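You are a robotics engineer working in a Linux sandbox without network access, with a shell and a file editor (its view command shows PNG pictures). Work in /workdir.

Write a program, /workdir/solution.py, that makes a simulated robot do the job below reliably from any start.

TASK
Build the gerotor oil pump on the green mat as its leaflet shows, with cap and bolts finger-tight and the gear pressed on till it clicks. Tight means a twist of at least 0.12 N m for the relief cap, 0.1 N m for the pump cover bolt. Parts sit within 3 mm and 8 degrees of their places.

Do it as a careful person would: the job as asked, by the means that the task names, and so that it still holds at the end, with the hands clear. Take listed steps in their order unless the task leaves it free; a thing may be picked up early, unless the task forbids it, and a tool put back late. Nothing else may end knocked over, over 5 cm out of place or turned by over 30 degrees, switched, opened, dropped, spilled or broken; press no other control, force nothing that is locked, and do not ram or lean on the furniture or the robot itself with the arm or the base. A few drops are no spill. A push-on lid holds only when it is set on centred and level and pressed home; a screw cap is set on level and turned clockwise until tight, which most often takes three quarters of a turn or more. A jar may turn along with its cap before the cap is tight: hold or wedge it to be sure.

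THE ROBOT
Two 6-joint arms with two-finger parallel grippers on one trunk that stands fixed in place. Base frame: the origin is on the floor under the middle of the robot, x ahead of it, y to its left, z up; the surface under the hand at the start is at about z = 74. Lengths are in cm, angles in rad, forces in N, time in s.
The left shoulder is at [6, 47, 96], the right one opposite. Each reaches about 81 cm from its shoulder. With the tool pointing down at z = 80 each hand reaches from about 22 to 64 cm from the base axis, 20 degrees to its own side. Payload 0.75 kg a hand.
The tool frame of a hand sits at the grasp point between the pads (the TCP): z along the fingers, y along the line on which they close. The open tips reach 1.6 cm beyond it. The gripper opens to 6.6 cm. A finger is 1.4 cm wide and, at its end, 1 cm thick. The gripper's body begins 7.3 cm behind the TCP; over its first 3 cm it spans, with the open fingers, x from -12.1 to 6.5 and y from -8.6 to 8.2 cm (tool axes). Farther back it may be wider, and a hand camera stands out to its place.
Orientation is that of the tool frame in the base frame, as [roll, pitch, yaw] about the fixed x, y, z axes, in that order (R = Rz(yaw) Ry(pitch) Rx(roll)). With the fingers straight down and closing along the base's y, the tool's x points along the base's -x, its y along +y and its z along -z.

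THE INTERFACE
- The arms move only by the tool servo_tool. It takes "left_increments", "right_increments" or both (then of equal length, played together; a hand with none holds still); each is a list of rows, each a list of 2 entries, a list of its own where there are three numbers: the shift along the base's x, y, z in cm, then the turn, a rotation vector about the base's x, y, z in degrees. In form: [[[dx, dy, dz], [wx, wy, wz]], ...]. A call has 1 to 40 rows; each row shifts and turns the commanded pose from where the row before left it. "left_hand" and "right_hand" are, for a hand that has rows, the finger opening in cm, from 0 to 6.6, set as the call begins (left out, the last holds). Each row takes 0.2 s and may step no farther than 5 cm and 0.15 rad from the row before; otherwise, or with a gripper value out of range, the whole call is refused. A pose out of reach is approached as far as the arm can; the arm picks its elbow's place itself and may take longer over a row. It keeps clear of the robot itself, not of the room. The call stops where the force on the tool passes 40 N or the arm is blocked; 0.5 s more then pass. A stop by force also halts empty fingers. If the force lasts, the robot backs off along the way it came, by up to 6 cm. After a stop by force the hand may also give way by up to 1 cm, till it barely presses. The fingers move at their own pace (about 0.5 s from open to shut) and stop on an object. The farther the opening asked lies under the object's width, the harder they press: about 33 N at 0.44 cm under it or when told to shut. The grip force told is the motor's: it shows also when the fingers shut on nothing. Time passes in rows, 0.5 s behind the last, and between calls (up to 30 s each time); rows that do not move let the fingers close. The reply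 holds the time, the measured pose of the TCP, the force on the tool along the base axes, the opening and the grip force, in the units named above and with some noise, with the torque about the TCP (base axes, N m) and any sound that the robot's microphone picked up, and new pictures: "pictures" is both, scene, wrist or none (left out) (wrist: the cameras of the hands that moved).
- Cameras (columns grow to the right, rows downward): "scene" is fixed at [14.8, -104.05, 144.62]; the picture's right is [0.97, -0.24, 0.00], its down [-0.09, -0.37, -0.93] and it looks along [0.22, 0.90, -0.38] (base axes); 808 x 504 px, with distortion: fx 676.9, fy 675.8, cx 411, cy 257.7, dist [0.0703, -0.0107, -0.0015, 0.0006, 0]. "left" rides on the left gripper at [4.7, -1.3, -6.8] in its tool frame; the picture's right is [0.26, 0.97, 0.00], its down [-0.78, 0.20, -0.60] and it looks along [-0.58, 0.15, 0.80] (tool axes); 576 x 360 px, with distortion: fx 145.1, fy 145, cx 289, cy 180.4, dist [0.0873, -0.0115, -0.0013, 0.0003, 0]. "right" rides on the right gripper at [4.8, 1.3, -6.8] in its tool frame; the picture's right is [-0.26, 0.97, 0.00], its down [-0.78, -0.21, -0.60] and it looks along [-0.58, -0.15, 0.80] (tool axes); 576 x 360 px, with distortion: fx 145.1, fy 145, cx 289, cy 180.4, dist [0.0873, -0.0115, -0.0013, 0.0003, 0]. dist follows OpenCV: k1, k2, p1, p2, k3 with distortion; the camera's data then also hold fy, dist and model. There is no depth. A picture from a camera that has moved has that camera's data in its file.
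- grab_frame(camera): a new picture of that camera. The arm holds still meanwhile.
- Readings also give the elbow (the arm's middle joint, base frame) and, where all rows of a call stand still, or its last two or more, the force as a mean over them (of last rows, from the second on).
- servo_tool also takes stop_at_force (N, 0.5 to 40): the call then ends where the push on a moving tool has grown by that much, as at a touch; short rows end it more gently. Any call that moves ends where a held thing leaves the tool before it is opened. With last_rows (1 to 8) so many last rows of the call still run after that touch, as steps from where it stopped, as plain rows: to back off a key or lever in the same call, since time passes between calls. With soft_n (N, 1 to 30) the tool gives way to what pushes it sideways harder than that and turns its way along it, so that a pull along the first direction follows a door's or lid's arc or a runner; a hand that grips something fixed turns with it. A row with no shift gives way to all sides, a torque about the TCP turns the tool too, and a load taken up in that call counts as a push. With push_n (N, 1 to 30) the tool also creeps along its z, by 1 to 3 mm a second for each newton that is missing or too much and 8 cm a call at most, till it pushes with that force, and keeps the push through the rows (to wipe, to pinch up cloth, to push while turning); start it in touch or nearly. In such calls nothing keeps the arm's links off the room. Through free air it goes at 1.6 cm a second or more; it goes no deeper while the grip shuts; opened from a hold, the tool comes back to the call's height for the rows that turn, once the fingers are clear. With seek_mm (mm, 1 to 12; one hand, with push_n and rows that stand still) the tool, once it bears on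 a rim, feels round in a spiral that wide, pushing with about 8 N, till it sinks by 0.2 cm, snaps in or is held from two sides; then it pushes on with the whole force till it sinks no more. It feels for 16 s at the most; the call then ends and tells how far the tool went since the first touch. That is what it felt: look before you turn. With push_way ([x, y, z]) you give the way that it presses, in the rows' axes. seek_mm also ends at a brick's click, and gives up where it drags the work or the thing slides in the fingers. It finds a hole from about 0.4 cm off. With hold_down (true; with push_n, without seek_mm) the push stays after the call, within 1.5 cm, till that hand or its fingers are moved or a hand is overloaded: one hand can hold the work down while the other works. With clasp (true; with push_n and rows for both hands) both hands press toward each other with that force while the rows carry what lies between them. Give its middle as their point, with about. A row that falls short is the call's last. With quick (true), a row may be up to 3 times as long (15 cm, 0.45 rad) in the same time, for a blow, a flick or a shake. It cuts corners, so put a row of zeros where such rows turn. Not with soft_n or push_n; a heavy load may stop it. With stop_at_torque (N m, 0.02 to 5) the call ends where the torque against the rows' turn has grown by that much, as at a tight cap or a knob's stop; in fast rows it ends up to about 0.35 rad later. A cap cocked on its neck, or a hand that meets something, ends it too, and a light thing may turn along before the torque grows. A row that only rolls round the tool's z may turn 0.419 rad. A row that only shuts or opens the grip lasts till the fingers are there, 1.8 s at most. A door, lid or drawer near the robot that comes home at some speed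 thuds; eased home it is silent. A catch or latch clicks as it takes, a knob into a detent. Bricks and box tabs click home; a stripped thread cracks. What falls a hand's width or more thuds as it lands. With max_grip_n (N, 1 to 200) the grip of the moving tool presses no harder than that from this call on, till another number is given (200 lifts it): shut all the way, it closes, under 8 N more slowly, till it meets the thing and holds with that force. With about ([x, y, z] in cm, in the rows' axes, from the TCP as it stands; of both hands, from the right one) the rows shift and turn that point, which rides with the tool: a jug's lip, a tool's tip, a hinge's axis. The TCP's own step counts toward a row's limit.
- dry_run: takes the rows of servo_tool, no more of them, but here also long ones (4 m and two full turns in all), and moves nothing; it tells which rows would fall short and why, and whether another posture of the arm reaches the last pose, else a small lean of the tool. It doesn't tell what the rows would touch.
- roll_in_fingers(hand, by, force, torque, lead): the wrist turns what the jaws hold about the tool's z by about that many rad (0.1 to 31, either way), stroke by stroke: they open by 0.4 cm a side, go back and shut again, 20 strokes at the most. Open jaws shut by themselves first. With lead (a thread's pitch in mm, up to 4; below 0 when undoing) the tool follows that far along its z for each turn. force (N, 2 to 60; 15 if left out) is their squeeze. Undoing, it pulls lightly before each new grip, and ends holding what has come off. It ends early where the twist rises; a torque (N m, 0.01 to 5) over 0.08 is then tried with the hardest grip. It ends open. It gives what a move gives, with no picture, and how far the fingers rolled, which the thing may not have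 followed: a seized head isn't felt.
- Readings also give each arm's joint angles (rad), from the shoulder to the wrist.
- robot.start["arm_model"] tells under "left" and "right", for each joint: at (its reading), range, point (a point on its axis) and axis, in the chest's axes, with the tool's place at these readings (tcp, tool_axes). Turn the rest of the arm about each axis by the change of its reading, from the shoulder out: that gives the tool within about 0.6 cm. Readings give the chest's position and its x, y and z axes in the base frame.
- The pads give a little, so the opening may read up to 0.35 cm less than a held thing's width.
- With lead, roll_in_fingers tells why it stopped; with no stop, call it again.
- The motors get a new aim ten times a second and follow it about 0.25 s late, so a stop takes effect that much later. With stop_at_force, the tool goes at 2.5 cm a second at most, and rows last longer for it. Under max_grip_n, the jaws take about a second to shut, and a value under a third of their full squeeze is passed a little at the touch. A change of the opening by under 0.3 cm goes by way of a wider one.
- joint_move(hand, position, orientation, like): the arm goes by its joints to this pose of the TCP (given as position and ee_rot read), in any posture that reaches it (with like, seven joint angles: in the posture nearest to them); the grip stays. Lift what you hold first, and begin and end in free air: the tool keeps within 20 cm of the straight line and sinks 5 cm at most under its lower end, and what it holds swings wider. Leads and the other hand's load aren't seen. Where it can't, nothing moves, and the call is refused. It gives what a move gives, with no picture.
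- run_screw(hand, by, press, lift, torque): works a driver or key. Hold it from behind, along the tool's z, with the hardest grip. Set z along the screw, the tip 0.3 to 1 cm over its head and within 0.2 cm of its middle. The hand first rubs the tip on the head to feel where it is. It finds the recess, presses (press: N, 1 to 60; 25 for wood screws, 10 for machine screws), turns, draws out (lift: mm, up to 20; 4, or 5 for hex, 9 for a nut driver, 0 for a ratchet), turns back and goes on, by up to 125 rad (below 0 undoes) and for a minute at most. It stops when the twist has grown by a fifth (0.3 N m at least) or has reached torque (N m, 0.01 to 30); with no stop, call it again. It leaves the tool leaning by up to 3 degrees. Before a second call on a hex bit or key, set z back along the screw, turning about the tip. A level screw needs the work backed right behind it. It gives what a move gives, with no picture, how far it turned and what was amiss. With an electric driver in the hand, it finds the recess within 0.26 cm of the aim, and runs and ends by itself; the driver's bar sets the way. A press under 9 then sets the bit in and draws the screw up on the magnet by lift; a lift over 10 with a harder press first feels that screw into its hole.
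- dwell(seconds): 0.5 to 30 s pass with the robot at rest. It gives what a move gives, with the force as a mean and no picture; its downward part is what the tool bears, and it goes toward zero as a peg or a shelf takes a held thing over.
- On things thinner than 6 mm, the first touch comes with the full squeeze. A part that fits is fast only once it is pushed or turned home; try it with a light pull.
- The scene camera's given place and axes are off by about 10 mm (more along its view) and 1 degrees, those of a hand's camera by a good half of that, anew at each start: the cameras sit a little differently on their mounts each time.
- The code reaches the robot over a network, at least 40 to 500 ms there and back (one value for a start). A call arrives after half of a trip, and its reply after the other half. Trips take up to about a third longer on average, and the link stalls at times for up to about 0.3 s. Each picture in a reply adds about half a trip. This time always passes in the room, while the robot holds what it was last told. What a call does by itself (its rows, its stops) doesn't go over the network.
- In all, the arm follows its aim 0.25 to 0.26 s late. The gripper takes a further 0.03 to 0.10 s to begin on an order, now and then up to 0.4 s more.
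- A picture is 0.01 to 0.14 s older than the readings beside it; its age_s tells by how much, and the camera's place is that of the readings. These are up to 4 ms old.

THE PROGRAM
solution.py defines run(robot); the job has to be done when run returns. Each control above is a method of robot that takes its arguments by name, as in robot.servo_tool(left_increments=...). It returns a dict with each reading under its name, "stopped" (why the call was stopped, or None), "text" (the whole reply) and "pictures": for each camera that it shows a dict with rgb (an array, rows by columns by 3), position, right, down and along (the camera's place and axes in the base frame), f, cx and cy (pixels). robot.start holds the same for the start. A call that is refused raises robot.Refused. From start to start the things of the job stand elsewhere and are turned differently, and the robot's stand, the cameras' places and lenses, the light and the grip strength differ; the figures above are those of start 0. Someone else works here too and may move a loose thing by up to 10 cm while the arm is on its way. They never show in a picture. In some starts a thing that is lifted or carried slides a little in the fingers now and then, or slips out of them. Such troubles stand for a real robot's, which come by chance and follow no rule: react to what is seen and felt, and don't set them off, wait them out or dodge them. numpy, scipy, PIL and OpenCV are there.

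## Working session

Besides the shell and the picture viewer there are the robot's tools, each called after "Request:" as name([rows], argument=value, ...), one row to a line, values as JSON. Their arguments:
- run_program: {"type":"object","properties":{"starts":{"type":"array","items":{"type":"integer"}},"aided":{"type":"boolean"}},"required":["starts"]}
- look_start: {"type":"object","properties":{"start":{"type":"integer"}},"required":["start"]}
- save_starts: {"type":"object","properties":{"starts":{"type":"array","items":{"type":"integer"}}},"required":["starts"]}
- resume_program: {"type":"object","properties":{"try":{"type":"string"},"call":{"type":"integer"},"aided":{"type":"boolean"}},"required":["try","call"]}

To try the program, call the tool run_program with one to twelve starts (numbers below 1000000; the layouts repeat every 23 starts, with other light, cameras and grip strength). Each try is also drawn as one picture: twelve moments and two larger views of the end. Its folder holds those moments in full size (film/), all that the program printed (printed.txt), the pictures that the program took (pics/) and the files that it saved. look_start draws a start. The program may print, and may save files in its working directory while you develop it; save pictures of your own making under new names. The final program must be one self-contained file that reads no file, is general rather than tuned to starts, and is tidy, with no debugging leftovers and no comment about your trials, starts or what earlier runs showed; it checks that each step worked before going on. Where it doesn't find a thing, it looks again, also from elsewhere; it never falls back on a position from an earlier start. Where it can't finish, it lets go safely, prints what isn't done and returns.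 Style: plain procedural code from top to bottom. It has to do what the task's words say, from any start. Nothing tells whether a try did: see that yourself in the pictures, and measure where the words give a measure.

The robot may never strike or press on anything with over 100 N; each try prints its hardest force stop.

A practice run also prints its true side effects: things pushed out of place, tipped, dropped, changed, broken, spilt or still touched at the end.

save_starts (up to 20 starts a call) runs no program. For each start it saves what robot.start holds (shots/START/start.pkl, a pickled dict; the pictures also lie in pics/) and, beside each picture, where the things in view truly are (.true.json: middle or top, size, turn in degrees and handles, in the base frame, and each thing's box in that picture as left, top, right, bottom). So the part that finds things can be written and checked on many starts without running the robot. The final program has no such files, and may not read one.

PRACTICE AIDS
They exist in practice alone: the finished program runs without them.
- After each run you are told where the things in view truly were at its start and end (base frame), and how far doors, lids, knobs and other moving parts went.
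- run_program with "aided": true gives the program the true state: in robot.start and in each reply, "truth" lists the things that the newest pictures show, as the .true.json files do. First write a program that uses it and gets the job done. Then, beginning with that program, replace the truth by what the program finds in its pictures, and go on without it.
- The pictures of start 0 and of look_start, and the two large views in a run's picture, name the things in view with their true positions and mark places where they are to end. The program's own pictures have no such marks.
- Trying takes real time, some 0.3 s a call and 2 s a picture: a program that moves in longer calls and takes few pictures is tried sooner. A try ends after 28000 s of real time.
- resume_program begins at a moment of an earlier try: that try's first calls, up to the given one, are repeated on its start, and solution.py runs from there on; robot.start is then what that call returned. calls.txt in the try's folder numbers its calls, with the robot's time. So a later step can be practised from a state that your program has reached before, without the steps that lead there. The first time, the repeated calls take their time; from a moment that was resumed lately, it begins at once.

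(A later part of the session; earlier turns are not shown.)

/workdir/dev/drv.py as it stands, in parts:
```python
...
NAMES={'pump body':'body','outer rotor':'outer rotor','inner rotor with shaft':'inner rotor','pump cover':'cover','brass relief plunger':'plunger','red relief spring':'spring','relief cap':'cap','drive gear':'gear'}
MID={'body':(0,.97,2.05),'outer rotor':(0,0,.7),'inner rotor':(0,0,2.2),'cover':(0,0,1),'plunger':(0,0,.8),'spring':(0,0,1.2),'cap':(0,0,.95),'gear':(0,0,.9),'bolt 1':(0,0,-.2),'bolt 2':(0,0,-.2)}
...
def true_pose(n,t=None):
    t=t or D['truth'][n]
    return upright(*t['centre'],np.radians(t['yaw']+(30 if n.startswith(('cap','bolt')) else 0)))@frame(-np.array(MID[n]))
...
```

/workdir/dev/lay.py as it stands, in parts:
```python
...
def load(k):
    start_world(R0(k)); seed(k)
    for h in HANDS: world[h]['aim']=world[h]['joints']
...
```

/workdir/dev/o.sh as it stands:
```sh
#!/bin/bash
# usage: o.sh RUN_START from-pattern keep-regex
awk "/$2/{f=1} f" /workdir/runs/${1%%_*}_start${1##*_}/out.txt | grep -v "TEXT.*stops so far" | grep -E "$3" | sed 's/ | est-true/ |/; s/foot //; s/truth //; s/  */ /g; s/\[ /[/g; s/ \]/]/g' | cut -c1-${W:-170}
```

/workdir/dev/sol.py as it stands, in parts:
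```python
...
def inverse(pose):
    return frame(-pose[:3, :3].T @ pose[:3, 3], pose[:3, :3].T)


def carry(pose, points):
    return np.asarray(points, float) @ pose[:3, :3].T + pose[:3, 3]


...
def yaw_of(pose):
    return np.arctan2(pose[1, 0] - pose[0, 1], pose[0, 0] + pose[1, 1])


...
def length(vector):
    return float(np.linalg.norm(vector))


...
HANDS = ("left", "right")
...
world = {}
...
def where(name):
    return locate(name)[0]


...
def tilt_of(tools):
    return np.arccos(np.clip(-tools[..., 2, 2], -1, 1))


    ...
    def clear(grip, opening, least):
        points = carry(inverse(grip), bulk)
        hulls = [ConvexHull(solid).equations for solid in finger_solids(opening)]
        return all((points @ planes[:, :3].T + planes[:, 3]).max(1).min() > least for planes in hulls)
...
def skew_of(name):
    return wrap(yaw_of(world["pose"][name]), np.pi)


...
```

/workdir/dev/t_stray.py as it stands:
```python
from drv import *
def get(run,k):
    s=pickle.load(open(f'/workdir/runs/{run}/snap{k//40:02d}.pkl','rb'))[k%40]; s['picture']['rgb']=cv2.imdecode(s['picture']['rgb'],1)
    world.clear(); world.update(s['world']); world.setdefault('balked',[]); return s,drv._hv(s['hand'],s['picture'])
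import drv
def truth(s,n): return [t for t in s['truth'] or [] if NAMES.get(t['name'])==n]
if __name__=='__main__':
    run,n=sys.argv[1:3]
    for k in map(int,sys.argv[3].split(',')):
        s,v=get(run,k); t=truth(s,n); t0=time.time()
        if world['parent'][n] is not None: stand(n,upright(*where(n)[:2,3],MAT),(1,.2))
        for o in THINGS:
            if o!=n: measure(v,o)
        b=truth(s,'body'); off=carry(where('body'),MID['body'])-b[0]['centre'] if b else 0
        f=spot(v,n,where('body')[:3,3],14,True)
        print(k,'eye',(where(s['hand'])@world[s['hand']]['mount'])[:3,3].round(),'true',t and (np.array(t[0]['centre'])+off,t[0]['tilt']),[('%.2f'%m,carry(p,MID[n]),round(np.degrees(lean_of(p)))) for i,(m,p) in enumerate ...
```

```bash
cd /workdir; W=260 dev/o.sh 030_928 "regain bolt 1 @801" "." | head -14; cat src/s8_find.py
```

```text
# regain bolt 1 @801
 pic 163 call 805 left body:0.57/359/0
# inspect body @805
 pic 164 call 809 left bolt 1:0.58/25/0
 spot body 0.67[53.1 19.3 74.]t0
 body [52.1, 19.2, 76.0] yaw 45.0 tilt 0 [74.0, 78.1] | [1.31 -0.44 0.05] yaw 175.5 lean 0.0 
 regained bolt 1 left [54.04 18.61 83.02]
 bolt 1 [53.8, 17.7, 83.1] yaw -61.0 tilt 0 [81.8, 84.4] | [0.24 0.9 -0.28] yaw -0.8 lean 2.8 
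 body [52.1, 19.2, 76.0] yaw 45.0 tilt 0 [74.0, 78.1] | [1.31 -0.44 0.05] yaw 175.5 lean 0.0 
# fit bolt 1 @809
# insert bolt 1 @809
 pic 165 call 814 left 
 in hand bolt 1 [0.05 0.03 2.45] axis [0.05 0.02 -1.] w 1.2
 bolt 1 [56.3, 21.7, 81.0] yaw -28.0 tilt 2 [79.7, 82.4] | [0.2 0.92 -0.33] yaw -1.3 lean 0.2 
# ---------------------------------------------------------------- finding things

TOP_CELL = 0.2
GREEN, GREY, BRASS, RED = range(4)
PAINTS = {"cap": BRASS, "plunger": BRASS, "bolt": BRASS, "spring": RED}
# The turn in degrees after which a kind looks the same, and how it may lie, or lean on something, after a fall: lean and roll.
PERIODS = {"outer rotor": 72, "inner rotor": 90, "cover": 180, "cap": 60, "bolt": 60, "gear": 15, "plunger": 1, "spring": 1}
FALLEN = {"plunger": [(90, 0)], "spring": [(90, 0)], "cap": [(90, 30)], "bolt": [(73, 0), (102, 30)],
          "inner rotor": [(90, 45), (103, 45)], "gear": [(22, 0), (44, 0)],
          "outer rotor": [(lean, roll) for lean in (22, 44, 66) for roll in (0, 36)],
          "cover": [(lean, roll) for lean in (20, 40) for roll in (0, 45, 90, 135)]}
SURVEY = [((36, 15, 20), 0.0), ((49, 18, 19), 0.0), ((56, 21, 19), 0.33)]


def picture_by(hand):
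    return hand_view(hand, pause(hand, pictures="wrist")["pictures"][hand])


def measure_all(view):
    """The things that a picture shows where they are believed to be."""
    names = sorted(filter(known, THINGS), key=lambda name: -prominence(view, name))
    found = [name for name in names if measure(view, name)]
    return found + [name for name in names if name not in found and set(children_of(name)) & set(found) and measure(view, name)]


def look(hand):
    return measure_all(picture_by(hand))


def paint_of(name):
    return PAINTS.get(kind_of(name), GREY)


def ramp(value, low, high):
    return np.clip((value - low) / (high - low), 0, 1)


def hues(colours):
    """The logarithms of red over green and of blue over green."""
    return np.log((np.maximum(colours[..., ::2], 0) + 4.0) / (np.maximum(colours[..., 1:2], 0) + 4.0))


def colour_cast(pictures):
    """The hues that grey has in a camera."""
    colours = np.vstack([picture["rgb"][:150:3, ::3].reshape(-1, 3) for picture in pictures])
    found, cast = hues(colours[(colours.min(1) > 60) & (colours.max(1) < 245)]), np.zeros(2)
    for _ in range(5):
        cast = np.median(found[np.linalg.norm(found - cast, axis=1) < 0.2], axis=0)
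    return cast


def painted(view):
    """For each pixel, how much it looks like the green mat, grey metal, brass and the red spring."""
    if "paint" not in view:
        red, blue = (hues(view["tone"]) - world[view["hand"]]["cast"]).transpose(2, 0, 1)
        ruddy = ramp(red + 0.35 * np.minimum(blue, 0), 0.15, 0.35)
        brass = ramp(blue, -0.2, -0.45) * ramp(red, -0.12, -0.02) * (1 - ruddy)
        grey = ramp(red, -0.21, -0.11) * (1 - np.maximum(brass, ruddy))
        view["paint"] = np.float32(np.dstack([ramp(red, -0.12, -0.2) * ramp(blue, 0.06, 0.0), grey, brass, ruddy]))
    return view["paint"]


def disc(size):
    return cv2.getStructuringElement(cv2.MORPH_ELLIPSE, (size, size))


def from_above(view, centre, half):
    """The picture's paints laid out on a level square just over the mat, with the cells that are in clear sight,
    those that show the green mat, and those within its outline."""
    camera = where(view["hand"]) @ inverse(view["back"])
    steps = np.arange(-half, half, TOP_CELL)
    x, y = np.meshgrid(centre[0] + steps, centre[1] + steps)
    grid = np.dstack([x, y, np.full_like(x, MAT + 1)])
    points = carry(inverse(camera), grid)
    pixels = project(view, points)
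    seen = in_sight(view, points, pixels) & (np.linalg.norm(points, axis=2) < 14 + 1.1 * (camera[2, 3] - MAT))
    seen = cv2.erode(seen.astype(np.float32), disc(5))
    paint = sample(painted(view), pixels, cv2.INTER_LINEAR)
    _, patches, sizes, _ = cv2.connectedComponentsWithStats(cv2.erode(np.uint8(paint[..., GREEN] * seen > 0.5), disc(3)))
    green, within = (patches > 0) & (sizes[patches, cv2.CC_STAT_AREA] > 12 / TOP_CELL ** 2), np.zeros_like(seen)
    if green.any():
        cv2.fillConvexPoly(within, cv2.convexHull(cv2.findNonZero(np.uint8(green))), 1)
    return {"grid": grid, "eye": camera[:3, 3], "paint": paint, "seen": seen, "green": green, "within": within}


def cells_of(top, name, pose):
    """The cells of a view from above that a thing covers."""
    rays = carry(pose, shape_of(name)["bulk"]) - top["eye"]
    spots = top["eye"] + rays * np.minimum((MAT + 1 - top["eye"][2]) / np.minimum(rays[:, 2:], -1e-3), 3)
    return np.rint((spots - top["grid"][0, 0])[:, :2] / TOP_CELL).astype(int)


def likeness(top, signed, name, pose, reach=7):
    """How well a thing's silhouette, shifted by some cells, covers its paint and no more; and the pose so shifted.
    The signed cells are 1 on its paint, -1 on any other, and 0 where that can't be told."""
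    cells = cells_of(top, name, pose)
    low = cells.min(0) - 6
    mask = np.zeros((cells.max(0) + 7 - low)[::-1], np.float32)
    mask[cells[:, 1] - low[1], cells[:, 0] - low[0]] = 1
    mask = cv2.morphologyEx(mask, cv2.MORPH_CLOSE, disc(3))
    band = cv2.dilate(mask, disc(9)) - cv2.dilate(mask, disc(3))
    window = cv2.warpAffine(signed, np.c_[np.eye(2), reach - low], (mask.shape[1] + 2 * reach, mask.shape[0] + 2 * reach))
    pattern = (mask / mask.sum() - band / band.sum()) / 2
    agree, told = (cv2.matchTemplate(*pair, cv2.TM_CCORR) for pair in ((window, pattern), (np.abs(window), np.abs(pattern))))
    _, score, _, shift = cv2.minMaxLoc(agree / (0.25 + 0.75 * told))
    return score, frame((*(np.array(shift) - reach) * TOP_CELL, 0)) @ pose


def rests_of(name, fallen):
    """For each way in which a thing may rest on the mat, poses with its middle, or the rack's spring, over the origin."""
    kind, rests = kind_of(name), []
    ways = [(0, 0)] * can_stand(name) + FALLEN.get(kind, []) * fallen
    for lean, roll in np.radians(ways):
        axes = turn((0, lean, 0)) @ turn(UP * roll)
        middle = RACK_HOLES["spring"][:3, 3] if name == "rack" else axes @ shape_of(name)["bulk"].mean(0)
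        rest = frame((-middle[0], -middle[1], MAT - (shape_of(name)["rims"] @ axes[2]).min()), axes)
        period, step = (360, 15) if lean else (PERIODS.get(kind, 360), 3 if name == "rack" else 9)
        rests.append([upright(0, 0, 0, yaw) @ rest for yaw in np.radians(np.arange(0, period, step))])
    return rests


def perches(top, point):
    """The points, on top of the pump or else in sight on the mat, where a part seen at a point of a view from above may rest."""
    pump = np.vstack([carry(where(name), shape_of(name)["bulk"]) for name in ["body"] + children_of("body")])
    sight = sights_from(top["eye"], point)[0]
    found = [(*point[:2], 0)] * bool(np.linalg.norm(np.cross(pump - point, sight), axis=1)[pump[:, 2] > point[2]].min() > 0.3)
    for level in MAT + np.array([BODY_TOP, BODY_TOP + PLATE, NECK_TOP]):
        spot = point + sight * (level + 0.7 - point[2]) / sight[2]
        if abs(pump[np.linalg.norm(pump[:, :2] - spot[:2], axis=1) < 0.8, 2].max(initial=MAT) - level) < 0.45:
            found.append((*spot[:2], level - MAT))
    return found


def guesses_for(view, name, near, radius, fallen):
    """(likeness, pose) for the patches of a thing's paint that look the most like it, the best first."""
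    top = from_above(view, near, radius + 8)
    free = np.ones_like(top["seen"])
    for other in THINGS:
        if known(other) and other not in [name] + children_of(name) and paint_of(other) == paint_of(name):
            cells = np.clip(cells_of(top, other, where(other)), 0, len(free) - 1)
            free[cells[:, 1], cells[:, 0]] = 0
    margin = 1 if paint_of(name) == GREY else 61 if fallen else 21
    shown = top["seen"] * cv2.erode(free, disc(5)) * cv2.dilate(top["within"], np.ones((margin, margin), np.uint8))
    signed = (2 * top["paint"][..., paint_of(name)] - 1) * shown
    beacon = "spring" if name == "rack" else name
    size = np.ptp(shape_of(beacon)["bulk"][:, :2], axis=0).min() / TOP_CELL
    paint = top["paint"][..., paint_of(beacon)] * shown
    peaks = cv2.GaussianBlur(paint, (0, 0), 0.35 * size) - 0.7 * cv2.GaussianBlur(paint, (0, 0), 0.8 * size)
    likely = (np.linalg.norm(top["grid"][..., :2] - near[:2], axis=2) < radius) & (peaks > 0.06)
    rows, columns = np.nonzero(likely & (peaks == cv2.dilate(peaks, disc(9))))
    guesses, rests = [], rests_of(name, fallen)
    for index in np.argsort(-peaks[rows, columns])[:6]:
        point = top["grid"][rows[index], columns[index]]
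        for place in map(frame, perches(top, point) if fallen and paint_of(name) != GREY else [(*point[:2], 0)]):
            for way in rests:
                guesses += sorted((likeness(top, signed, name, place @ rest) for rest in way), key=lambda guess: -guess[0])[:5]
    return sorted((guess for guess in guesses if guess[0] > 0.45), key=lambda guess: -guess[0])[:5 + 5 * len(rests)]


def suppose(name, pose):
    """Takes a thing that has just been spotted to be at about this pose."""
    stand(name, pose, (5, 0.2), 0.15 if propped(pose) else 0.002 if can_stand(name) else 0.1)
    if name == "rack":
        for part, hole in RACK_HOLES.items():
            set_node(part, "rack", hole, [0.08, 0.08, 0.03, 0.003, 0.003, 0.05])


def paint_share(view, name, pose):
    """How much of a thing's upper part, at a pose in the camera, has the thing's paint."""
    bulk = shape_of(name)["bulk"]
    points = carry(pose, bulk[bulk[:, 2] > bulk[:, 2].max() - 0.3] * (0.7, 0.7, 1))
    pixels = project(view, points)
    return float(np.mean(sample(painted(view), pixels, cv2.INTER_LINEAR)[:, paint_of(name)] * in_sight(view, points, pixels)))


def spot(view, name, near, radius, fallen=False):
    """Looks for a loose thing afresh, by its paint and its edges. Gives (merit, pose) for all finds, the best first."""
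    before, finds = {"pose": dict(world["pose"]), "parent": dict(world["parent"]), "spread": world["spread"].copy()}, []
    for like, pose in guesses_for(view, name, near, radius, fallen):
        suppose(name, pose)
        fit = match(view, name, 3)
        if name == "rack":
            shares = [paint_share(view, part, fit["pose"] @ RACK_HOLES[part]) for part in ("spring", "bolt 1", "bolt 2")]
            like = min(shares[0], np.mean(shares[1:]))
        finds += [(0.4 * like + 0.6 * fit["score"] - 0.04 * propped(pose), pose)] * bool(fit["strain"] < 20 and like > 0.33)
    world.update(before)
    least = 0.57 if name == "outer rotor" else 0.62
    return sorted((find for find in finds if find[0] > least), key=lambda find: -find[0])


def adopt(view, name, finds):
    """Believes the first of the finds in a picture, and tells whether there is one."""
    for _, pose in finds[:1]:
        suppose(name, pose)
        measure(view, name, 3)
        measure(view, name, 3)
    return bool(finds)


def measure_among(view, name, steps, handicaps=0):
    """Like measure, for a part that may have made any one of these steps in its own frame."""
    scores = []
    for step in steps:
        displace(name, step)
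        scores.append(match(view, name)["score"])
        displace(name, inverse(step))
    step = steps[np.argmax(np.subtract(scores, handicaps))]
    displace(name, step)
    if measure(view, name):
        return True
    displace(name, inverse(step))
    return False


def measure_turned(view, name):
    """Like measure, for a part that may have turned about its axis by any amount."""
    period = np.radians(PERIODS[kind_of(name)])
    count = int(period * shape_of(name)["bounds"][1, 0] / 0.5) + 1
    doubt(name, [0, 0, 0, 0, 0, 0.1])
    return measure_among(view, name, [upright(0, 0, 0, yaw) for yaw in wrap(np.arange(count) * period / count, period)])


def dense_span(values):
    counts, steps = np.histogram(values, np.arange(values.min(), values.max() + 1, 0.5))
    return steps[np.flatnonzero(counts > 0.1 * counts.max())[[0, -1]]] + (0, 0.5)


def outline_mat(greens):
    """Takes the green mat's outline from the points seen on it, and fences off the leaflet behind it and the next mat."""
    pose, rack = upright(0, 0, MAT, yaw_of(where("rack"))), where("rack")[:3, 3]
    low, high = np.transpose([dense_span(values) for values in carry(inverse(pose), greens).T[:2]])
    pose, half = pose @ frame((*(low + high) / 2, 0)), (high - low) / 2
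    back = -np.sign(carry(inverse(pose), rack)[1])
    profile = [(0.7, z) for z in range(9)] + [(1.3 + 0.725 * z, 8 + z) for z in range(27)]
    leaflet = [(x, back * (half[1] + y), z) for x in np.arange(-40, 40, 1.5) for y, z in profile]
    profile = [(5, z) for z in range(8)] + [(x, 8.2) for x in np.arange(5, 25, 1.5)]
    other_kit = [(half[0] + x, y, z) for y in np.arange(-half[1], half[1], 1.5) for x, z in profile]
    world["mat"], world["walls"] = (pose, half), carry(pose, leaflet + other_kit)


def survey_poses(hand, aside=0.0):
    sign = side_of(hand)
    return [tool_pose((x, sign * y, MAT + z), sign * (aside - 0.15), tilt) for (x, y, z), tilt in SURVEY]


def green_points(view):
    top = from_above(view, where(view["hand"])[:3, 3], 34)
    return top["eye"] + (top["grid"][top["green"]][::7] - top["eye"]) * (1 + 1 / (top["eye"][2] - MAT - 1))


def review(views):
    """Goes through the pictures again, starting from the best guess so far, as the filter errs after large corrections."""
    joints = {hand: world[hand]["joints"] for hand in HANDS}
    for hand in HANDS:
        doubt_arm(hand)
    for name in children_of(None):
        suppose(name, upright(*where(name)[:2, 3], MAT, yaw_of(where(name))))
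    for view in views:
        world[view["hand"]]["joints"] = view["joints"]
        set_node(view["hand"] + " play", view["hand"] + " joints", np.eye(4), PLAY)
        view["things"] = [name for name in view["things"] if measure(view, name, 5)]
        view["green"] = green_points(view) if view["things"] else np.zeros((0, 3))
    for hand in HANDS:
        world[hand]["joints"] = joints[hand]
        set_node(hand + " play", hand + " joints", np.eye(4), PLAY)


def take_stock(view):
    """The things that a picture shows, known ones and new ones."""
    things = measure_all(view)
    if things or not any(known(name) and prominence(view, name) > 2 for name in THINGS):
        for name in THINGS:
            if not known(name) and name not in RACK_HOLES and (paint_of(name) == GREY or known("rack")):
                things += [name] * adopt(view, name, spot(view, name, where(view["hand"])[:3, 3], 30))
    return things


def survey():
    """Both hands calibrate their cameras and look over the mat until the whole kit is known."""
    views = []
    for hand in HANDS:
        restate(hand, world[hand]["joints"])
    for aside in (0.0, -0.6, 0.5):
        for hand in HANDS[::1 if world["working"] == "left" else -1]:
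            call_on(hand)
            poses, pictures = survey_poses(hand, aside), [world["robot"].start["pictures"][hand]]
            if not aside:
                for pose in poses[::-1]:
                    move(hand, pose, opening=WIDE)
                    pictures.append(pause(hand, pictures="wrist")["pictures"][hand])
                world[hand]["mount"] = find_mount(pictures, world[hand]["mount"], world[hand]["opening"])[0]
                world[hand]["cast"] = colour_cast(pictures)
            for pose in poses:
                move(hand, pose)
                views.append(picture_by(hand))
                views[-1]["things"] = take_stock(views[-1])
                review(views)
        if all(map(known, THINGS)) and all(sum(view["hand"] == hand for view in views if view["things"]) > 1 for hand in HANDS):
            return outline_mat(np.vstack([view["green"] for view in views]))
    raise RuntimeError("not found: " + (", ".join(name for name in THINGS if not known(name)) or "the kit, by one hand"))


def sights_from(eyes, point):
    """The directions from a point to any number of eyes."""
    rays = np.reshape(eyes, (-1, 3)) - point
    return rays / np.linalg.norm(rays, axis=1, keepdims=True)


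def view_over(hand, point, distance, eyes):
    """(cost, pose) for a hand to have a point in clear sight from this far, from another side than earlier eyes."""
    bearing, turns = from_shoulder(hand, point)[1], np.array([0, -0.4, 0.4, -0.8, 0.8, -1.3, 1.3, -1.8, 1.8])
    sight = frame(TIP - (4.75 - 0.26 * distance, 0, 0.97 * distance - 6.75))
    tools = np.array([tool_pose(point, facing, tilt) @ sight for facing in bearing + turns for tilt in TILTS])
    alike = sights_from((tools @ world[hand]["mount"])[:, :3, 3], point) @ sights_from(eyes, point).T
    costs = np.repeat(0.5 * np.abs(turns), len(TILTS)) + 6 * ramp(alike, 0.85, 1).sum(1)
    cost, index = best_of(hand, tools, costs, gripper_boxes(WIDE) + (-0.7, 0.7), obstacles())
    return cost, None if index is None else tools[index]


def view_of(point, distance, eyes=None):
    """A picture of a point, by the main hand unless that is free and the other gets there much better; or None.
    The camera's place is added to the earlier eyes."""
    main, eyes = world["main"], [] if eyes is None else eyes
    views = [(*view_over(hand, point, distance, eyes), hand) for hand in ([main] if children_of(main) else HANDS)]
    _, pose, hand = min(views, key=lambda view: view[0] + 2.5 * (view[2] != world["working"]))
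    if pose is None:
        return None
    call_on(hand)
    travel(hand, pose, None if children_of(hand) else WIDE)
    eyes.append((where(hand) @ world[hand]["mount"])[:3, 3])
    return picture_by(hand)


def top_of(name):
    return np.r_[where(name)[:2, 3], points_on([name] + children_of(name))[:, 2].max()]


def look_for(name, point, distance, eyes):
    """A picture of a point from this far, and the finds of a loose part round about it."""
    view = view_of(point, distance, eyes)
    if view is None:
        return None, []
    for other in THINGS:
        if other not in [name] + children_of(name):
            measure(view, other)
    return view, spot(view, name, point, max(12, distance), name in world["astray"] or paint_of(name) != GREY)


def rests_alike(name, pose, other, within):
    middle, cosine = shape_of(name)["bulk"].mean(0), pose[:3, 2] @ other[:3, 2]
    reversible = name in ("plunger", "spring", "cap")
    return length(carry(pose, middle) - carry(other, middle)) < within and (abs(cosine) if reversible else cosine) > 0.85


def confirm(name, expected):
    """Tells whether close looks show a loose part in an expected pose, or else alike in two pictures from different sides."""
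    eyes, earlier = [], []
    for distance in (12, 14, 17, 14):
        view, finds = look_for(name, top_of(name), distance, eyes)
        agreed = [(merit + other_merit, pose) for merit, pose in finds for other_merit, other in earlier
                  if rests_alike(name, pose, other, 0.8)]
        agreed += [find for find in finds for pose in expected if rests_alike(name, find[1], pose, 1.5)]
        if adopt(view, name, sorted(agreed, key=lambda find: -find[0])):
            return True
        earlier += finds
        if not adopt(view, name, finds) and not earlier and len(eyes) > 1:
            break
    return False


def inspect(name):
    """Takes a close look at a loose part. If it isn't there, looks round about and then over the whole mat."""
    mat, half = world["mat"]
    sweep = [carry(mat, (x * half[0], y * half[1], 0)) for x, y in ((0.5, 0.5), (0.5, -0.5), (-0.5, -0.5), (-0.5, 0.5))]
    points, eyes = [np.r_[where(name)[:2, 3], MAT]] * 3 + sweep, []
    found = confirm(name, [where(name)] * (name not in world["astray"]))
    while not found:
        world["astray"].add(name)
        if not points:
            raise RuntimeError(f"the {name} was not found")
        view, finds = look_for(name, points.pop(0), 25, eyes)
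        found = adopt(view, name, finds) and confirm(name, [])
    world["astray"].discard(name)
```

```bash
cd /workdir/dev; export OMP_NUM_THREADS=1 OPENBLAS_NUM_THREADS=1; cat > t_cov.py <<'EOF'
from t_stray import *
run=sys.argv[1]
for k in range(int(sys.argv[2]),int(sys.argv[3]),int(sys.argv[4]) if len(sys.argv)>4 else 1):
    s,v=get(run,k); world.update(s.get('after',{}))
    b,c=truth(s,'body'),truth(s,'cover')
    if b and c: print(k,s['call'],'true body',b[0]['centre'],b[0]['yaw'],'cover',c[0]['centre'],c[0]['yaw'],c[0]['tilt'],'| est body yaw %.1f skew %.1f'%(np.degrees(yaw_of(where('body'))),np.degrees(skew_of('cover'))),world['pose']['cover'][:3,3])
EOF
python3 t_cov.py 030_start928 124 170 2; cd ..; W=200 dev/o.sh 030_928 "insert cover" "." | head -24
```

```text
124 630 true body [52.1, 19.2, 76.0] 45.0 cover [52.8, 18.4, 80.1] -135.0 1 | est body yaw 45.0 skew -30.1 [0.99 0.01 2.76]
126 635 true body [52.1, 19.2, 76.0] 45.0 cover [52.7, 18.4, 80.2] -135.0 1 | est body yaw 45.0 skew -30.3 [0.99 0.01 2.76]
128 650 true body [52.1, 19.2, 76.0] 45.0 cover [52.7, 18.5, 77.8] -134.0 0 | est body yaw 45.6 skew 0.5 [0.01 0.01 2.76]
130 659 true body [52.1, 19.2, 76.0] 45.0 cover [52.7, 18.5, 77.8] -134.0 0 | est body yaw 45.7 skew 0.4 [0.02 0.01 2.76]
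132 665 true body [52.1, 19.2, 76.0] 45.0 cover [52.7, 18.5, 77.8] -134.0 0 | est body yaw 45.7 skew 0.3 [0.02 0.01 2.76]
134 671 true body [52.1, 19.2, 76.0] 45.0 cover [52.7, 18.5, 77.8] -134.0 0 | est body yaw 45.3 skew 0.5 [0.01 0.01 2.77]
136 680 true body [52.1, 19.2, 76.0] 45.0 cover [52.7, 18.5, 77.8] -138.0 0 | est body yaw 45.3 skew 0.6 [0.01 0.02 2.77]
138 692 true body [52.1, 19.2, 76.0] 45.0 cover [52.7, 18.5, 77.8] -139.0 0 | est body yaw 44.7 skew 0.5 [0.01 0.02 2.77]
140 701 true body [52.1, 19.2, 76.0] 45.0 cover [52.7, 18.5, 77.8] -139.0 0 | est body yaw 44.9 skew 0.5 [0.01 0.02 2.77]
142 708 true body [52.1, 19.2, 76.0] 45.0 cover [52.7, 18.5, 77.8] -139.0 0 | est body yaw 44.7 skew 0.5 [0.01 0.02 2.77]
144 718 true body [52.1, 19.2, 76.0] 45.0 cover [52.7, 18.5, 77.8] -139.0 0 | est body yaw 45.0 skew 0.5 [0.01 0.02 2.77]
146 730 true body [52.1, 19.2, 76.0] 45.0 cover [52.7, 18.5, 77.8] -139.0 0 | est body yaw 44.6 skew 0.5 [0.01 0.02 2.77]
148 736 true body [52.1, 19.2, 76.0] 45.0 cover [52.7, 18.5, 77.8] -139.0 0 | est body yaw 44.8 skew 0.5 [0.01 0.02 2.77]
150 744 true body [52.1, 19.2, 76.0] 45.0 cover [52.7, 18.5, 77.8] -139.0 0 | est body yaw 44.9 skew 0.5 [0.01 0.02 2.77]
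152 751 true body [52.1, 19.2, 76.0] 45.0 cover [52.7, 18.5, 77.8] -139.0 0 | est body yaw 45.0 skew 0.5 [0.01 0.02 2.77]
154 761 true body [52.1, 19.2, 76.0] 45.0 cover [52.7, 18.5, 77.8] -139.0 0 | est body yaw 44.8 skew 0.5 [0.01 0.02 2.78]
156 771 true body [52.1, 19.2, 76.0] 45.0 cover [52.7, 18.6, 77.8] -140.0 0 | est body yaw 44.8 skew 0.5 [0.01 0.02 2.78]
158 779 true body [52.1, 19.2, 76.0] 45.0 cover [52.7, 18.6, 77.8] -140.0 0 | est body yaw 45.0 skew 0.5 [0.01 0.02 2.78]
160 790 true body [52.1, 19.2, 76.0] 45.0 cover [52.7, 18.6, 77.8] -140.0 0 | est body yaw 45.3 skew 0.5 [0.01 0.02 2.78]
162 797 true body [52.1, 19.2, 76.0] 45.0 cover [52.7, 18.6, 77.8] -140.0 0 | est body yaw 45.4 skew 0.4 [0.01 0.02 2.78]
164 809 true body [52.1, 19.2, 76.0] 45.0 cover [52.7, 18.6, 77.8] -140.0 0 | est body yaw 45.4 skew 0.4 [0.01 0.02 2.78]
166 821 true body [52.1, 19.2, 76.0] 45.0 cover [52.7, 18.6, 77.8] -140.0 0 | est body yaw -139.9 skew 0.5 [0.01 0.02 2.78]
168 834 true body [52.1, 19.2, 76.0] 44.0 cover [52.8, 18.5, 77.8] -137.0 0 | est body yaw -137.2 skew 0.4 [0.01 0.02 2.78]
# insert cover @603
 pic 120 call 608 left 
 in hand cover [0.87 0.04 2.81] axis [-0.26 -0.01 -0.97] w 2.58
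 cover [52.9, 18.3, 83.7] yaw -135.0 tilt 1 [82.6, 84.7] | [0.08 1. -0.09] yaw 179.8 lean 0.2 
 pic 121 call 615 left body:0.59/292/0 cover:0.55/248/0 outer rotor:0.86/14/0 cap:0.55/112/1 rack:0.82/109/0
 pic 122 call 617 left body:0.63/289/1 cover:0.54/248/0 outer rotor:0.75/14/0 cap:0.59/110/0 rack:0.84/126/0 bolt 1:0.33/4/0
 lowered 1.99 miss [-0.14 0.23] p 5.2
 pic 123 call 626 left 
 in hand cover [0.98 0.01 2.77] axis [-0.32 0.01 -0.95] w 2.55
 cover [53.0, 18.5, 80.6] yaw -132.0 tilt 5 [79.0, 82.2] | [0.17 0.96 -0.04] yaw 179.8 lean 4.2 
 pic 124 call 630 left body:0.59/253/1 cover:0.56/257/0 inner rotor:0.47/15/1 cap:0.61/98/1 rack:0.87/77/5
 pic 125 call 633 left body:0.58/258/0 cover:0.56/257/0 inner rotor:0.41/16/1 cap:0.56/89/1 rack:0.84/80/0
 pic 126 call 635 left body:0.62/261/0 cover:0.56/256/0 inner rotor:0.40/14/0 cap:0.61/105/0 rack:0.85/78/0
 lowered 0.10 miss [0. 0.05] p 0.2
 cover [52.8, 18.5, 77.9] yaw -134.0 tilt 1 [76.8, 78.9] | [0.17 0.86 -0.1] yaw 179.4 lean 0.9 
 body [52.1, 19.2, 76.0] yaw 45.0 tilt 0 [74.0, 78.1] | [0.19 0.91 0.02] yaw 0.0 lean 0.1 
# check_home cover @645
 pic 127 call 646 left cover:0.39/306/1 cover:0.39/302/1 cover:0.40/300/0 cover:0.40/314/1 cover:0.40/305/1 cover:0.38/308/1 cover:0.39/310/1 cover:0.39/309/1 cover:0.42/306/1 cover:0.43/301/1 cover:0
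 seated True [0. 0. 2.76] lean 0 yaw 0
 cover [52.7, 18.5, 77.8] yaw -134.0 tilt 0 [76.8, 78.8] | [0.23 0.97 -0.07] yaw 179.8 lean 0.1 
 body [52.1, 19.2, 76.0] yaw 45.0 tilt 0 [74.0, 78.1] | [0.14 0.95 0.02] yaw 0.4 lean 0.1 
# true_up cover @646
 cover [52.7, 18.5, 77.8] yaw -134.0 tilt 0 [76.8, 78.8] | [0.23 0.97 -0.07] yaw 179.8 lean 0.1 
 body [52.1, 19.2, 76.0] yaw 45.0 tilt 0 [74.0, 78.1] | [0.14 0.95 0.02] yaw 0.4 lean 0.1 
```

```bash
cd /workdir; export OMP_NUM_THREADS=1 OPENBLAS_NUM_THREADS=1; W=200 dev/o.sh 030_928 "fit spring" "." | grep -v "^ pic" | head -50; cat dev/st_ins.py
```

```text
# fit spring @306
# pick left spring [0.2 0.1 3.]t0 @306
 lowered 0.04 miss [0.03 -0.04] p 0.0
 in hand spring [0.03 0.01 2.98] axis [0.02 -0. -1.] w 0.99
 spring [32.4, 0.5, 79.3] yaw -91.0 tilt 1 [78.1, 80.5] | [0.09 0.61 0.13] yaw 0.9 lean 0.3 
 in hand spring [0.03 0.01 2.98] axis [0.02 -0. -1.] w 0.99
 spring [32.4, 0.5, 79.3] yaw -91.0 tilt 1 [78.1, 80.5] | [0.09 0.61 0.13] yaw 0.9 lean 0.3 
# insert spring @327
 in hand spring [0.03 0.02 2.93] axis [0.02 -0.01 -1.] w 0.99
 spring [49.1, 22.1, 81.6] yaw 39.0 tilt 1 [80.4, 82.8] | [0.15 0.86 -0.06] yaw 1.3 lean 0.5 
 lowered -0.02 miss [0.12 -0.07] p 0.0
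 spring [49.1, 22.2, 78.1] yaw 39.0 tilt 1 [76.9, 79.3] | [0.15 0.87 0.04] yaw 0.5 lean 1.3 
 body [53.3, 19.8, 76.0] yaw 60.0 tilt 0 [74.0, 78.1] | [0.23 0.74 0.01] yaw -0.6 lean 0.1 
# check_home spring @352
 seated True [0. 5.83 2.2] lean 0 yaw -20
 spring [49.1, 22.2, 77.4] yaw 39.0 tilt 0 [76.2, 78.6] | [0.23 0.85 -0.03] yaw 0.7 lean 0.1 
 body [53.3, 19.8, 76.0] yaw 60.0 tilt 0 [74.0, 78.1] | [0.23 0.79 0.01] yaw -0.4 lean 0.1 
# fit cap @353
# inspect cap @353
 spot cap 0.80[46.8 17. 74.]t0
 cap [46.7, 16.1, 74.9] yaw 88.0 tilt 0 [74.0, 75.9] | [0.1 0.83 0.04] yaw -120.0 lean 0.0 
# pick left cap [0.2 0. 2.6]t0 @358
 lowered 0.01 miss [-0.07 -0.04] p 0.9
 in hand cap [0.24 -0.01 2.66] axis [0. 0.01 -1.] w 2.12
 cap [46.5, 16.2, 78.4] yaw 88.0 tilt 1 [77.5, 79.4] | [0.17 0.8 0.05] yaw -119.7 lean 0.4 
 in hand cap [0.24 -0.01 2.66] axis [0. 0.01 -1.] w 2.12
 cap [46.5, 16.2, 78.4] yaw 88.0 tilt 1 [77.5, 79.4] | [0.17 0.8 0.05] yaw -119.7 lean 0.4 
# insert cap @379
 in hand cap [0.26 0. 2.64] axis [-0. 0.01 -1.] w 2.12
 cap [49.2, 22.2, 81.7] yaw -71.0 tilt 1 [80.7, 82.6] | [0.01 0.76 -0.13] yaw -119.6 lean 0.3 
 lowered 0.33 miss [-0.1 0.08] p 4.8
 in hand cap [0.27 0.01 2.62] axis [-0.01 0.01 -1.] w 2.12
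 cap [49.2, 22.2, 79.4] yaw -71.0 tilt 0 [78.5, 80.4] | [-0.06 0.77 -0.02] yaw -119.2 lean 0.4 
 lowered 0.33 miss [-0.14 0.11] p 5.5
 in hand cap [0.27 0.01 2.61] axis [-0.01 0.01 -1.] w 2.12
 cap [49.1, 22.3, 79.5] yaw -70.0 tilt 1 [78.5, 80.5] | [0.02 0.73 -0.02] yaw -119.9 lean 0.2 
 lowered 0.31 miss [-0.09 0.13] p 5.7
 in hand cap [0.28 0.01 2.61] axis [-0.01 0.01 -1.] w 2.12
 cap [49.3, 22.3, 79.9] yaw -71.0 tilt 1 [78.9, 80.9] | [0.04 0.71 -0.02] yaw -118.6 lean 0.5 
 lowered 0.37 miss [-0.17 0.07] p 4.5
 in hand cap [0.28 0.01 2.62] axis [-0.01 0.02 -1.] w 2.12
 cap [49.5, 22.1, 79.8] yaw -71.0 tilt 1 [78.8, 80.8] | [-0.03 0.75 -0.] yaw -118.8 lean 0.2 
 lowered 0.30 miss [-0.12 0.05] p 5.4
 in hand cap [0.28 0.01 2.61] axis [-0.01 0.02 -1.] w 2.12
 cap [49.1, 22.4, 79.6] yaw -71.0 tilt 1 [78.6, 80.6] | [-0.02 0.7 0.03] yaw -119.2 lean 0.4 
Trouble: the cap did not go in @436
 at insert < fit
# back_off @436
# set_down left cap @440
# put left cap [40.4 26. 74.]t0 @440
import re,glob,sys,collections
R=collections.defaultdict(list)
for d in sorted(sum((glob.glob(f'/workdir/runs/{r}_start*') for r in sys.argv[1:]),[])):
    cur=None
    for l in open(d+'/out.txt'):
        if l.startswith('# insert'): cur=l.split(' @')[0][9:].strip(); seq=[]; R[cur.rstrip(' 12')].append((d.split('start')[1],seq))
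        elif l.startswith('#') or l.startswith('Trouble'):
            if cur and l.startswith('Trouble'): seq.append('X')
            cur=None
        elif cur and 'lowered' in l:
            m=re.search(r'lowered (\S+) miss \[\s*(\S+)\s+(\S+?)\s*\] p (\S+)',l); seq.append(f"{float(m[1]):.2f}/{float(m[4]):.0f}".replace('0.','.'))
for n,v in R.items():
    easy=[s for _,s in v if len(s)==1 and s[0]!='X' and float(s[0].split('/')[0])<=.125]
    print('==',n,len(v),'easy',len(easy)); print('   ',' | '.join(k+': '+' '.join(s) for k,s in v if s not in easy))
```

```bash
cd /workdir; python3 dev/st_ins.py 024 025 026 030
```

```text
== outer rotor 43 easy 32
    288: .46/5 .46/6 .49/5 .49/5 .50/4 X | 451: .15/4 | 526: .38/4 .39/5 .38/4 .41/5 .44/5 X | 526: .29/5 .29/5 .34/5 .36/5 .32/6 X | 526: .42/6 .44/5 .48/4 .49/5 .49/4 X | 751: .62/7 .33/5 .16/4 | 825: X | 921: .26/5 .09/0 | 926: .32/5 -.02/1 | 936: .33/6 .38/4 .37/6 .39/5 .47/4 X | 939: .35/4 .25/5 .30/5 .32/6 .33/4 X
== inner rotor 36 easy 31
    652: .41/4 .11/-0 | 701: .99/6 .05/1 | 776: .91/5 .06/1 | 800:  | 936: 1.05/5 .02/0
== plunger 36 easy 26
    376: .37/4 .31/4 .38/5 .38/5 .36/5 X | 376: .39/5 .04/1 | 400: .36/4 -.06/0 | 451: .59/4 -.22/-0 | 576: .34/5 .11/2 | 600: .58/6 .61/6 -.15/0 | 552: .36/4 -.04/0 | 701: .29/4 -.16/1 | 751: .62/6 .06/0 | 928: .31/5 .08/-0
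== spring 37 easy 24
    300: .88/5 .04/0 | 324: .46/5 | 400: .94/6 .00/-0 | 576: .94/5 .87/6 .88/4 .93/5 .80/8 X | 652: .86/5 -.04/-0 | 676: .96/5 .07/0 | 701: 1.03/8 .87/5 .02/1 | 727: .67/4 .65/4 .24/5 | 727: .26/5 | 849: .90/6 .04/1 | 873: .90/5 -.00/0 | 930: 1.16/5 .05/0 | 936: 1.09/6 .11/1
== cap 45 easy 20
    300: .32/4 | 324: 1.29/6 1.30/6 1.20/5 1.29/6 1.19/5 X | 324: 1.24/5 1.27/6 1.19/6 1.26/5 .97/4 X | 324: 1.28/6 1.32/5 1.33/7 1.33/6 1.30/6 X | 324: 1.08/7 1.30/4 1.15/6 1.16/6 1.15/4 X | 324: 1.28/6 1.31/6 1.24/5 1.32/6 1.28/6 X | 324: 1.29/6 1.21/5 1.15/4 1.33/7 1.35/7 X | 324: 1.28/6 1.23/5 1.08/5 1.24/6 1.18/6 X | 324: 1.24/5 1.15/4 1.23/5 1.22/6 1.21/6 X | 324: 1.21/6 1.07/5 .97/5 1.19/7 .16/4 | 477: .26/4 | 557: .28/4 .03/1 | 576: .30/5 .09/-0 | 625: .30/5 -.04/1 | 652: .22/5 .03/-0 | 701: .28/5 .31/5 .10/3 | 727: 1.28/7 1.30/7 1.36/7 1.31/6 1.33/4 X | 751: .36/6 .08/2 | 776: .29/6 .22/5 .10/0 | 849: .31/4 .23/4 .07/0 | 921: .31/6 .10/2 | 926: .23/5 -.07/2 | 927: .28/5 -.02/-0 | 928: .33/5 .33/6 .31/6 .37/4 .30/5 X | 939: .26/5 .20/5 .23/5 .01/1
== cover 33 easy 11
    288: .16/4 | 300: .18/4 | 324: 2.03/5 .09/4 | 400: .24/4 | 425: .14/4 | 501: .16/5 | 526: .14/5 | 557: .13/4 | 576: .17/4 | 600: .17/5 | 652: .13/4 | 676: .20/5 | 701: .16/4 | 751: .21/5 | 776: .18/4 | 873: .31/4 | 921: .20/5 | 926: .13/4 | 927: .19/4 | 928: 1.99/5 .10/0 | 930: .27/4 | 939: .16/4
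== bolt 70 easy 57
    288: .19/5 | 501: 1.11/5 1.22/5 1.26/8 1.35/7 1.29/6 X | 501: 1.20/5 1.19/4 1.16/5 1.19/6 1.12/6 X | 501: 1.17/8 1.20/5 1.26/5 1.25/5 1.06/7 X | 526: .30/4 | 557: .69/5 .08/0 | 600: .61/8 -.01/0 | 727: 1.55/5 -.09/2 | 873: .73/5 .00/0 | 923: .71/5 -.06/0 | 928: .76/5 .74/4 .76/4 .73/6 .72/6 X | 928: .70/5 .71/5 .68/4 .71/6 .70/4 X | 932: .93/5 .17/4
== gear 31 easy 28
    600: X | 727: 1.84/4 .01/0 | 873: 1.89/7 .07/0
```

```bash
cd /workdir; cat src/s3_parts.py; cat dev/t_rel.py
```

```text
# ---------------------------------------------------------------- the kit and the gripper

MAT = 74.0
BODY_TOP, POCKET_FLOOR, ECCENTRIC = 2.76, 1.38, 0.29
TOWER, TOWER_TOP, NECK_TOP = (0.0, 5.83), 3.15, 4.1
EAR, PLATE, BOSS_TOP, SHAFT_TOP, RACK_TOP = 4.9, 0.62, 2.0, 5.5, 2.0


def outer_teeth(angle):
    angle = wrap(angle, 2 * np.pi / 5)
    chord = 0.82 ** 2 - (2.36 * np.sin(angle)) ** 2
    return np.minimum(2.2, np.where(chord > 0, 2.36 * np.cos(angle) - np.sqrt(np.abs(chord)), 9))


def ears(radius, foot, top, kind):
    return [(ring(radius, (side * EAR, 0), 36), foot, top, kind) for side in (-1, 1)]


def port(angle):
    return box(3.5, 5.5, -0.8, 0.8) @ turn(UP * angle)[:2, :2].T, 0.3, 1.9, "blank"


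SHAPES = {kind: make_shape(prisms) for kind, prisms in {
    "body": [(ring(4.0), 0, BODY_TOP, "solid"), *ears(1.12, 0, BODY_TOP, "solid"),
             (box(-4.6, 4.6, -0.8, 0.8), 0, BODY_TOP, "blank"), (box(-0.7, 0.7, 3.5, 5.5), 0, 1.8, "blank"),
             port(-np.pi / 3), port(-2 * np.pi / 3),
             (ring(1.3, TOWER), 0, TOWER_TOP, "solid"), (ring(0.91, TOWER, 36), TOWER_TOP, NECK_TOP, "solid"),
             (ring(0.675, TOWER, 30), 1, NECK_TOP, "hole"),
             (ring(2.865, (ECCENTRIC, 0)), POCKET_FLOOR, BODY_TOP, "hole"),
             (ring(0.635, count=30), -0.1, POCKET_FLOOR, "hole"), *ears(0.45, 0.5, BODY_TOP, "hole")],
    "outer rotor": [(ring(2.75), 0, 1.4, "solid"), (ring(outer_teeth), -0.1, 1.4, "hole")],
    "inner rotor": [(ring(0.6), -1.1, 0, "solid"), (ring(lambda a: 1.5 + 0.31 * np.cos(4 * a), count=80), 0, 1.38, "solid"),
                    (ring(0.6), 1.38, 3.6, "solid"), (ring(0.49), 3.6, SHAFT_TOP, "solid")],
    "plunger": [(ring(0.59), 0, 1.55, "solid")],
    "spring": [(ring(0.55), 0, 2.35, "solid")],
    "cap": [(hexagon(2.17), 0, 1.9, "solid")],
    "cover": [(ring(3.99), 0, PLATE, "solid"), *ears(1.12, 0, PLATE, "solid"),
              (box(-4.6, 4.6, -0.7, 0.7), 0, PLATE, "blank"), (ring(1.38), PLATE, BOSS_TOP, "solid"),
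              (ring(0.66), -0.1, BOSS_TOP, "hole"), *ears(0.46, -0.1, PLATE, "hole")],
    "bolt": [(ring(0.4), -1.5, 0, "solid"), (ring(0.85, count=30), 0, 0.18, "solid"), (hexagon(1.3), 0.18, 1.1, "solid")],
    "gear": [(ring(lambda a: 2.14 + 0.17 * np.clip(1.3 * np.cos(24 * a), -1, 1), count=192), 0, 0.95, "solid"),
             (ring(1.09), 0.95, 1.77, "solid"), (ring(0.57), -0.1, 1.77, "hole")],
    "rack": [(box(-2.85, 23.0, -1.6, 1.6, 0.3), 0, RACK_TOP, "solid")],
}.items()}
THINGS = ["body", "cover", "outer rotor", "gear", "rack", "cap", "inner rotor", "bolt 1", "bolt 2", "plunger", "spring"]
# Where the parts stand in the rack, and where they end on the body, in the order of the leaflet.
RACK_HOLES = {"inner rotor": upright(0, 0, RACK_TOP, 0.44), "bolt 1": upright(8.1, 0, RACK_TOP, np.pi / 6),
              "bolt 2": upright(13.6, 0, RACK_TOP, np.pi / 6), "spring": upright(19.6, 0, 0.9)}
SEATS = {"outer rotor": (ECCENTRIC, 0, POCKET_FLOOR), "inner rotor": (0, 0, POCKET_FLOOR), "plunger": (*TOWER, 0.6),
         "spring": (*TOWER, 2.2), "cap": (*TOWER, 3.15), "cover": (0, 0, BODY_TOP), "bolt 1": (-EAR, 0, 3.48),
         "bolt 2": (EAR, 0, 3.48), "gear": (0, 0, POCKET_FLOOR + 3.55)}

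TIP = np.array([0.19, 0.0, 1.67])
# Cuts through a finger in the tool's frame: z, x from and to, y from and to (outward from the opening).
FINGER = [(1.67, -0.3, 0.67, 0.0, 0.22), (-1.33, -1.36, 1.29, 0.15, 1.48), (-4.2, -2.4, 1.9, 0.2, 4.2)]
FINGER_EDGES = [((0.48, 0.0, 1.67), (-0.1, 0.0, 1.67)), ((-0.371, 0.02, 1.46), (-1.567, 0.341, -1.93)),
                ((0.716, 0.305, 1.46), (1.166, 1.23, -0.73))]


def kind_of(name):
    return name.rstrip(" 12")


def shape_of(name):
    return SHAPES[kind_of(name)]


def finger_solids(opening):
    """The corners of four convex pieces that make up the two fingers."""
    return [np.array([(x, side * (opening / 2 + y), z) for z, x0, x1, y0, y1 in cuts for x in (x0, x1) for y in (y0, y1)])
            for side in (-1, 1) for cuts in zip(FINGER, FINGER[1:])]


def finger_outline(opening):
    """The fingers' edges against the background, and the way out at each point."""
    edges, outward = [], []
    for side in (-1, 1):
        for label, (ends, way) in enumerate(zip(FINGER_EDGES, ((0, 0, 1), (0, -1, 0), (0, 1, 0)))):
            a, b = (np.array(ends) + (0, opening / 2, 0)) * (1, side, 1)
            points = np.linspace(a, b, int(length(b - a) / 0.1))
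            edges.append(np.c_[points, np.tile([*(b - a) / length(b - a), label + 5 * side, 1.0], (len(points), 1))])
            outward.append(np.tile(np.multiply(way, (1, side, 1)), (len(points), 1)))
    return np.vstack(edges), np.vstack(outward)


def gripper_boxes(opening):
    """Boxes (x, y and z, each from and to) round the gripper in the tool's frame."""
    pieces = (0.8, 0.9, 0.3, 1.67), (1.35, 1.5, -1.4, 0.3), (2.0, 2.6, -3.5, -1.4), (2.5, 3.6, -7.3, -3.5)
    fingers = [(-x, x, opening / 2, opening / 2 + y, z0, z1) for x, y, z0, z1 in pieces]
    return np.array(fingers + [(x0, x1, -y1, -y0, z0, z1) for x0, x1, y0, y1, z0, z1 in fingers]
                    + [(-2.8, 2.8, -8.7, 8.7, -11, -7.2), (2.8, 7.0, -2.8, 2.8, -9.5, -6.5),
                       (-12.3, -2.8, -3, 3, -16, -9.5), (-3.2, 3.2, -3.5, 3.5, -22, -11)]).reshape(-1, 3, 2)
from show import *
import sol, drv, copy
from drv import NAMES
from multiprocessing import Pool
def own_measure(view,name):
    pose, rates = relate(view["hand"], name); pose = view["back"] @ pose
    edges=edges_of(view,name); spread=rates @ world["spread"] @ rates.T
    fit=search_pose(view,pose,edges,spread,45)
    if fit['score']<.42: return False
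    edges[edges[:,6]>=100,7]=0
    f=fit_pose(view,fit['pose'],edges,np.linalg.inv(spread),pose,(1.5,1.5,1.5))
    if f['count']<3: return False
    learn(rates,difference(pose,f['pose']),f['information']); return True
def one(a):
    s=a; T={NAMES.get(t['name']):t for t in s['truth']}
    if 'cover' not in T or 'body' not in T: return
    out=[]
    rng=np.random.default_rng(s['call']); e=rng.normal(size=2)*0.04
    for mode in (0,1):
        v=restore(s,'after')
        if prominence(v,'body')<8: return
        true=np.radians(wrap(T['cover']['yaw']-T['body']['yaw'],180))
        displace('cover',upright(0,0,0,true-wrap(yaw_of(world['pose']['cover']),np.pi)+e[0]))
        doubt('body',[.2,.2,0,0,0,.04]); doubt('cover',[0,0,0,0,0,.06])
        ok=measure(v,'body') if mode==0 else own_measure(v,'body')
        for n in ['cover']+[n for n in children_of('body') if n!='cover']: measure(v,n)
        out+=[np.degrees(wrap(yaw_of(world['pose']['cover'])-true,np.pi)) if ok else np.nan,np.degrees(np.sqrt(world['spread'][slot('cover'),slot('cover')][5,5]))]
    return out+[np.degrees(e[0]),s['call'],np.degrees(wrap(yaw_of(where('body'))-np.radians(T['body']['yaw'])))]
if __name__=='__main__':
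    for r in ('13','98'):
        S=[s for s in load('020_start'+r) if s['world']['parent'].get('cover')=='body' and s.get('truth')][:14]
        R=np.array([x for x in Pool(2).map(one,S) if x]); print(r); print(R.round(1))
```

```bash
cd /workdir/dev; export OMP_NUM_THREADS=1 OPENBLAS_NUM_THREADS=1; cat > st_rel.py <<'EOF'
import re,glob,sys,collections,pickle
from drv import *
from multiprocessing import Pool
def one(d):
    out=[]; cur=None; todo=[]
    for l in open(d+'/out.txt'):
        if l.startswith('# insert'): cur=l.split(' @')[0][9:].strip(); n=0; pic=None
        elif l.startswith('#') or l.startswith('Trouble'): cur=None
        elif cur and l.startswith('  pic'): pic=int(l.split()[1])
        elif cur and 'lowered' in l:
            m=re.search(r'lowered (\S+) miss \[\s*(\S+)\s+(\S+?)\s*\] p (\S+)',l); todo.append((cur,n,pic,float(m[1]))); n+=1
    cache={}
    for cur,n,pic,low in todo:
        if pic//40 not in cache: cache={pic//40:pickle.load(open(f'{d}/snap{pic//40:02d}.pkl','rb'))}
        s=cache[pic//40][pic%40]; world.clear(); world.update(s['after'])
        T=[t for t in s['truth'] or []]
        b=[t for t in T if t['name']=='pump body']
        p=[t for t in T if NAMES.get(t['name'])==cur or (t['name']=='pump cover bolt' and cur.startswith('bolt'))]
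        if not b or not p: continue
        p=min(p,key=lambda t:length(where(cur)[:3,3]-t['centre']))
        B=true_pose('body',b[0]); hand=s['hand']
        err=carry(inverse(where('body')),carry(where(cur),MID[cur]))-carry(inverse(B),np.array(p['centre']))
        e=where(hand)[:3,:3].T@where('body')[:3,:3]@err
        out.append((d.split('/')[-1],cur.rstrip(' 12'),n,low,hand,e,np.degrees(tilt_of(where(hand))),p['tilt'],world['pose'][cur][:3,3],pic))
    return out
if __name__=='__main__':
    ds=sorted(sum((glob.glob(f'/workdir/runs/{r}_start*') for r in sys.argv[1:]),[]))
    R=sum(Pool(2).map(one,ds),[]); pickle.dump(R,open('rel.pkl','wb'))
    for k in ('outer rotor','inner rotor','plunger','spring','cap','cover','bolt','gear'):
        for h in HANDS:
            E=np.array([r[5] for r in R if r[1]==k and r[2]==0 and r[4]==h and r[6]<10 and length(r[5])<.8])
            if len(E): print(k,h,len(E),'mean',E.mean(0),'sd',E.std(0))
EOF
python3 st_rel.py 024 025 026 030
```

```text
outer rotor left 21 mean [ 0.07 -0.03 -0.  ] sd [0.07 0.06 0.04]
outer rotor right 21 mean [ 0.08  0.03 -0.01] sd [0.06 0.06 0.05]
inner rotor left 16 mean [-0.    0.01  0.07] sd [0.06 0.06 0.13]
inner rotor right 14 mean [ 0.04 -0.01  0.09] sd [0.06 0.06 0.04]
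plunger left 14 mean [-0.1   0.01  0.13] sd [0.06 0.06 0.12]
plunger right 19 mean [-0.1   0.01  0.12] sd [0.06 0.07 0.06]
spring left 15 mean [-0.1  -0.01  0.1 ] sd [0.09 0.06 0.15]
spring right 20 mean [-0.08 -0.01  0.07] sd [0.04 0.06 0.09]
cap left 26 mean [-0.1  -0.01  0.1 ] sd [0.05 0.06 0.04]
cap right 18 mean [-0.08 -0.    0.11] sd [0.05 0.05 0.04]
cover left 9 mean [ 0.03  0.01 -0.04] sd [0.05 0.03 0.06]
cover right 15 mean [ 0.05  0.02 -0.04] sd [0.07 0.07 0.06]
bolt left 28 mean [-0.02  0.    0.23] sd [0.1  0.08 0.12]
bolt right 33 mean [-0.04 -0.03  0.22] sd [0.08 0.1  0.09]
gear left 7 mean [-0.03  0.05  0.13] sd [0.06 0.05 0.05]
gear right 17 mean [-0.05  0.    0.1 ] sd [0.05 0.04 0.05]
```

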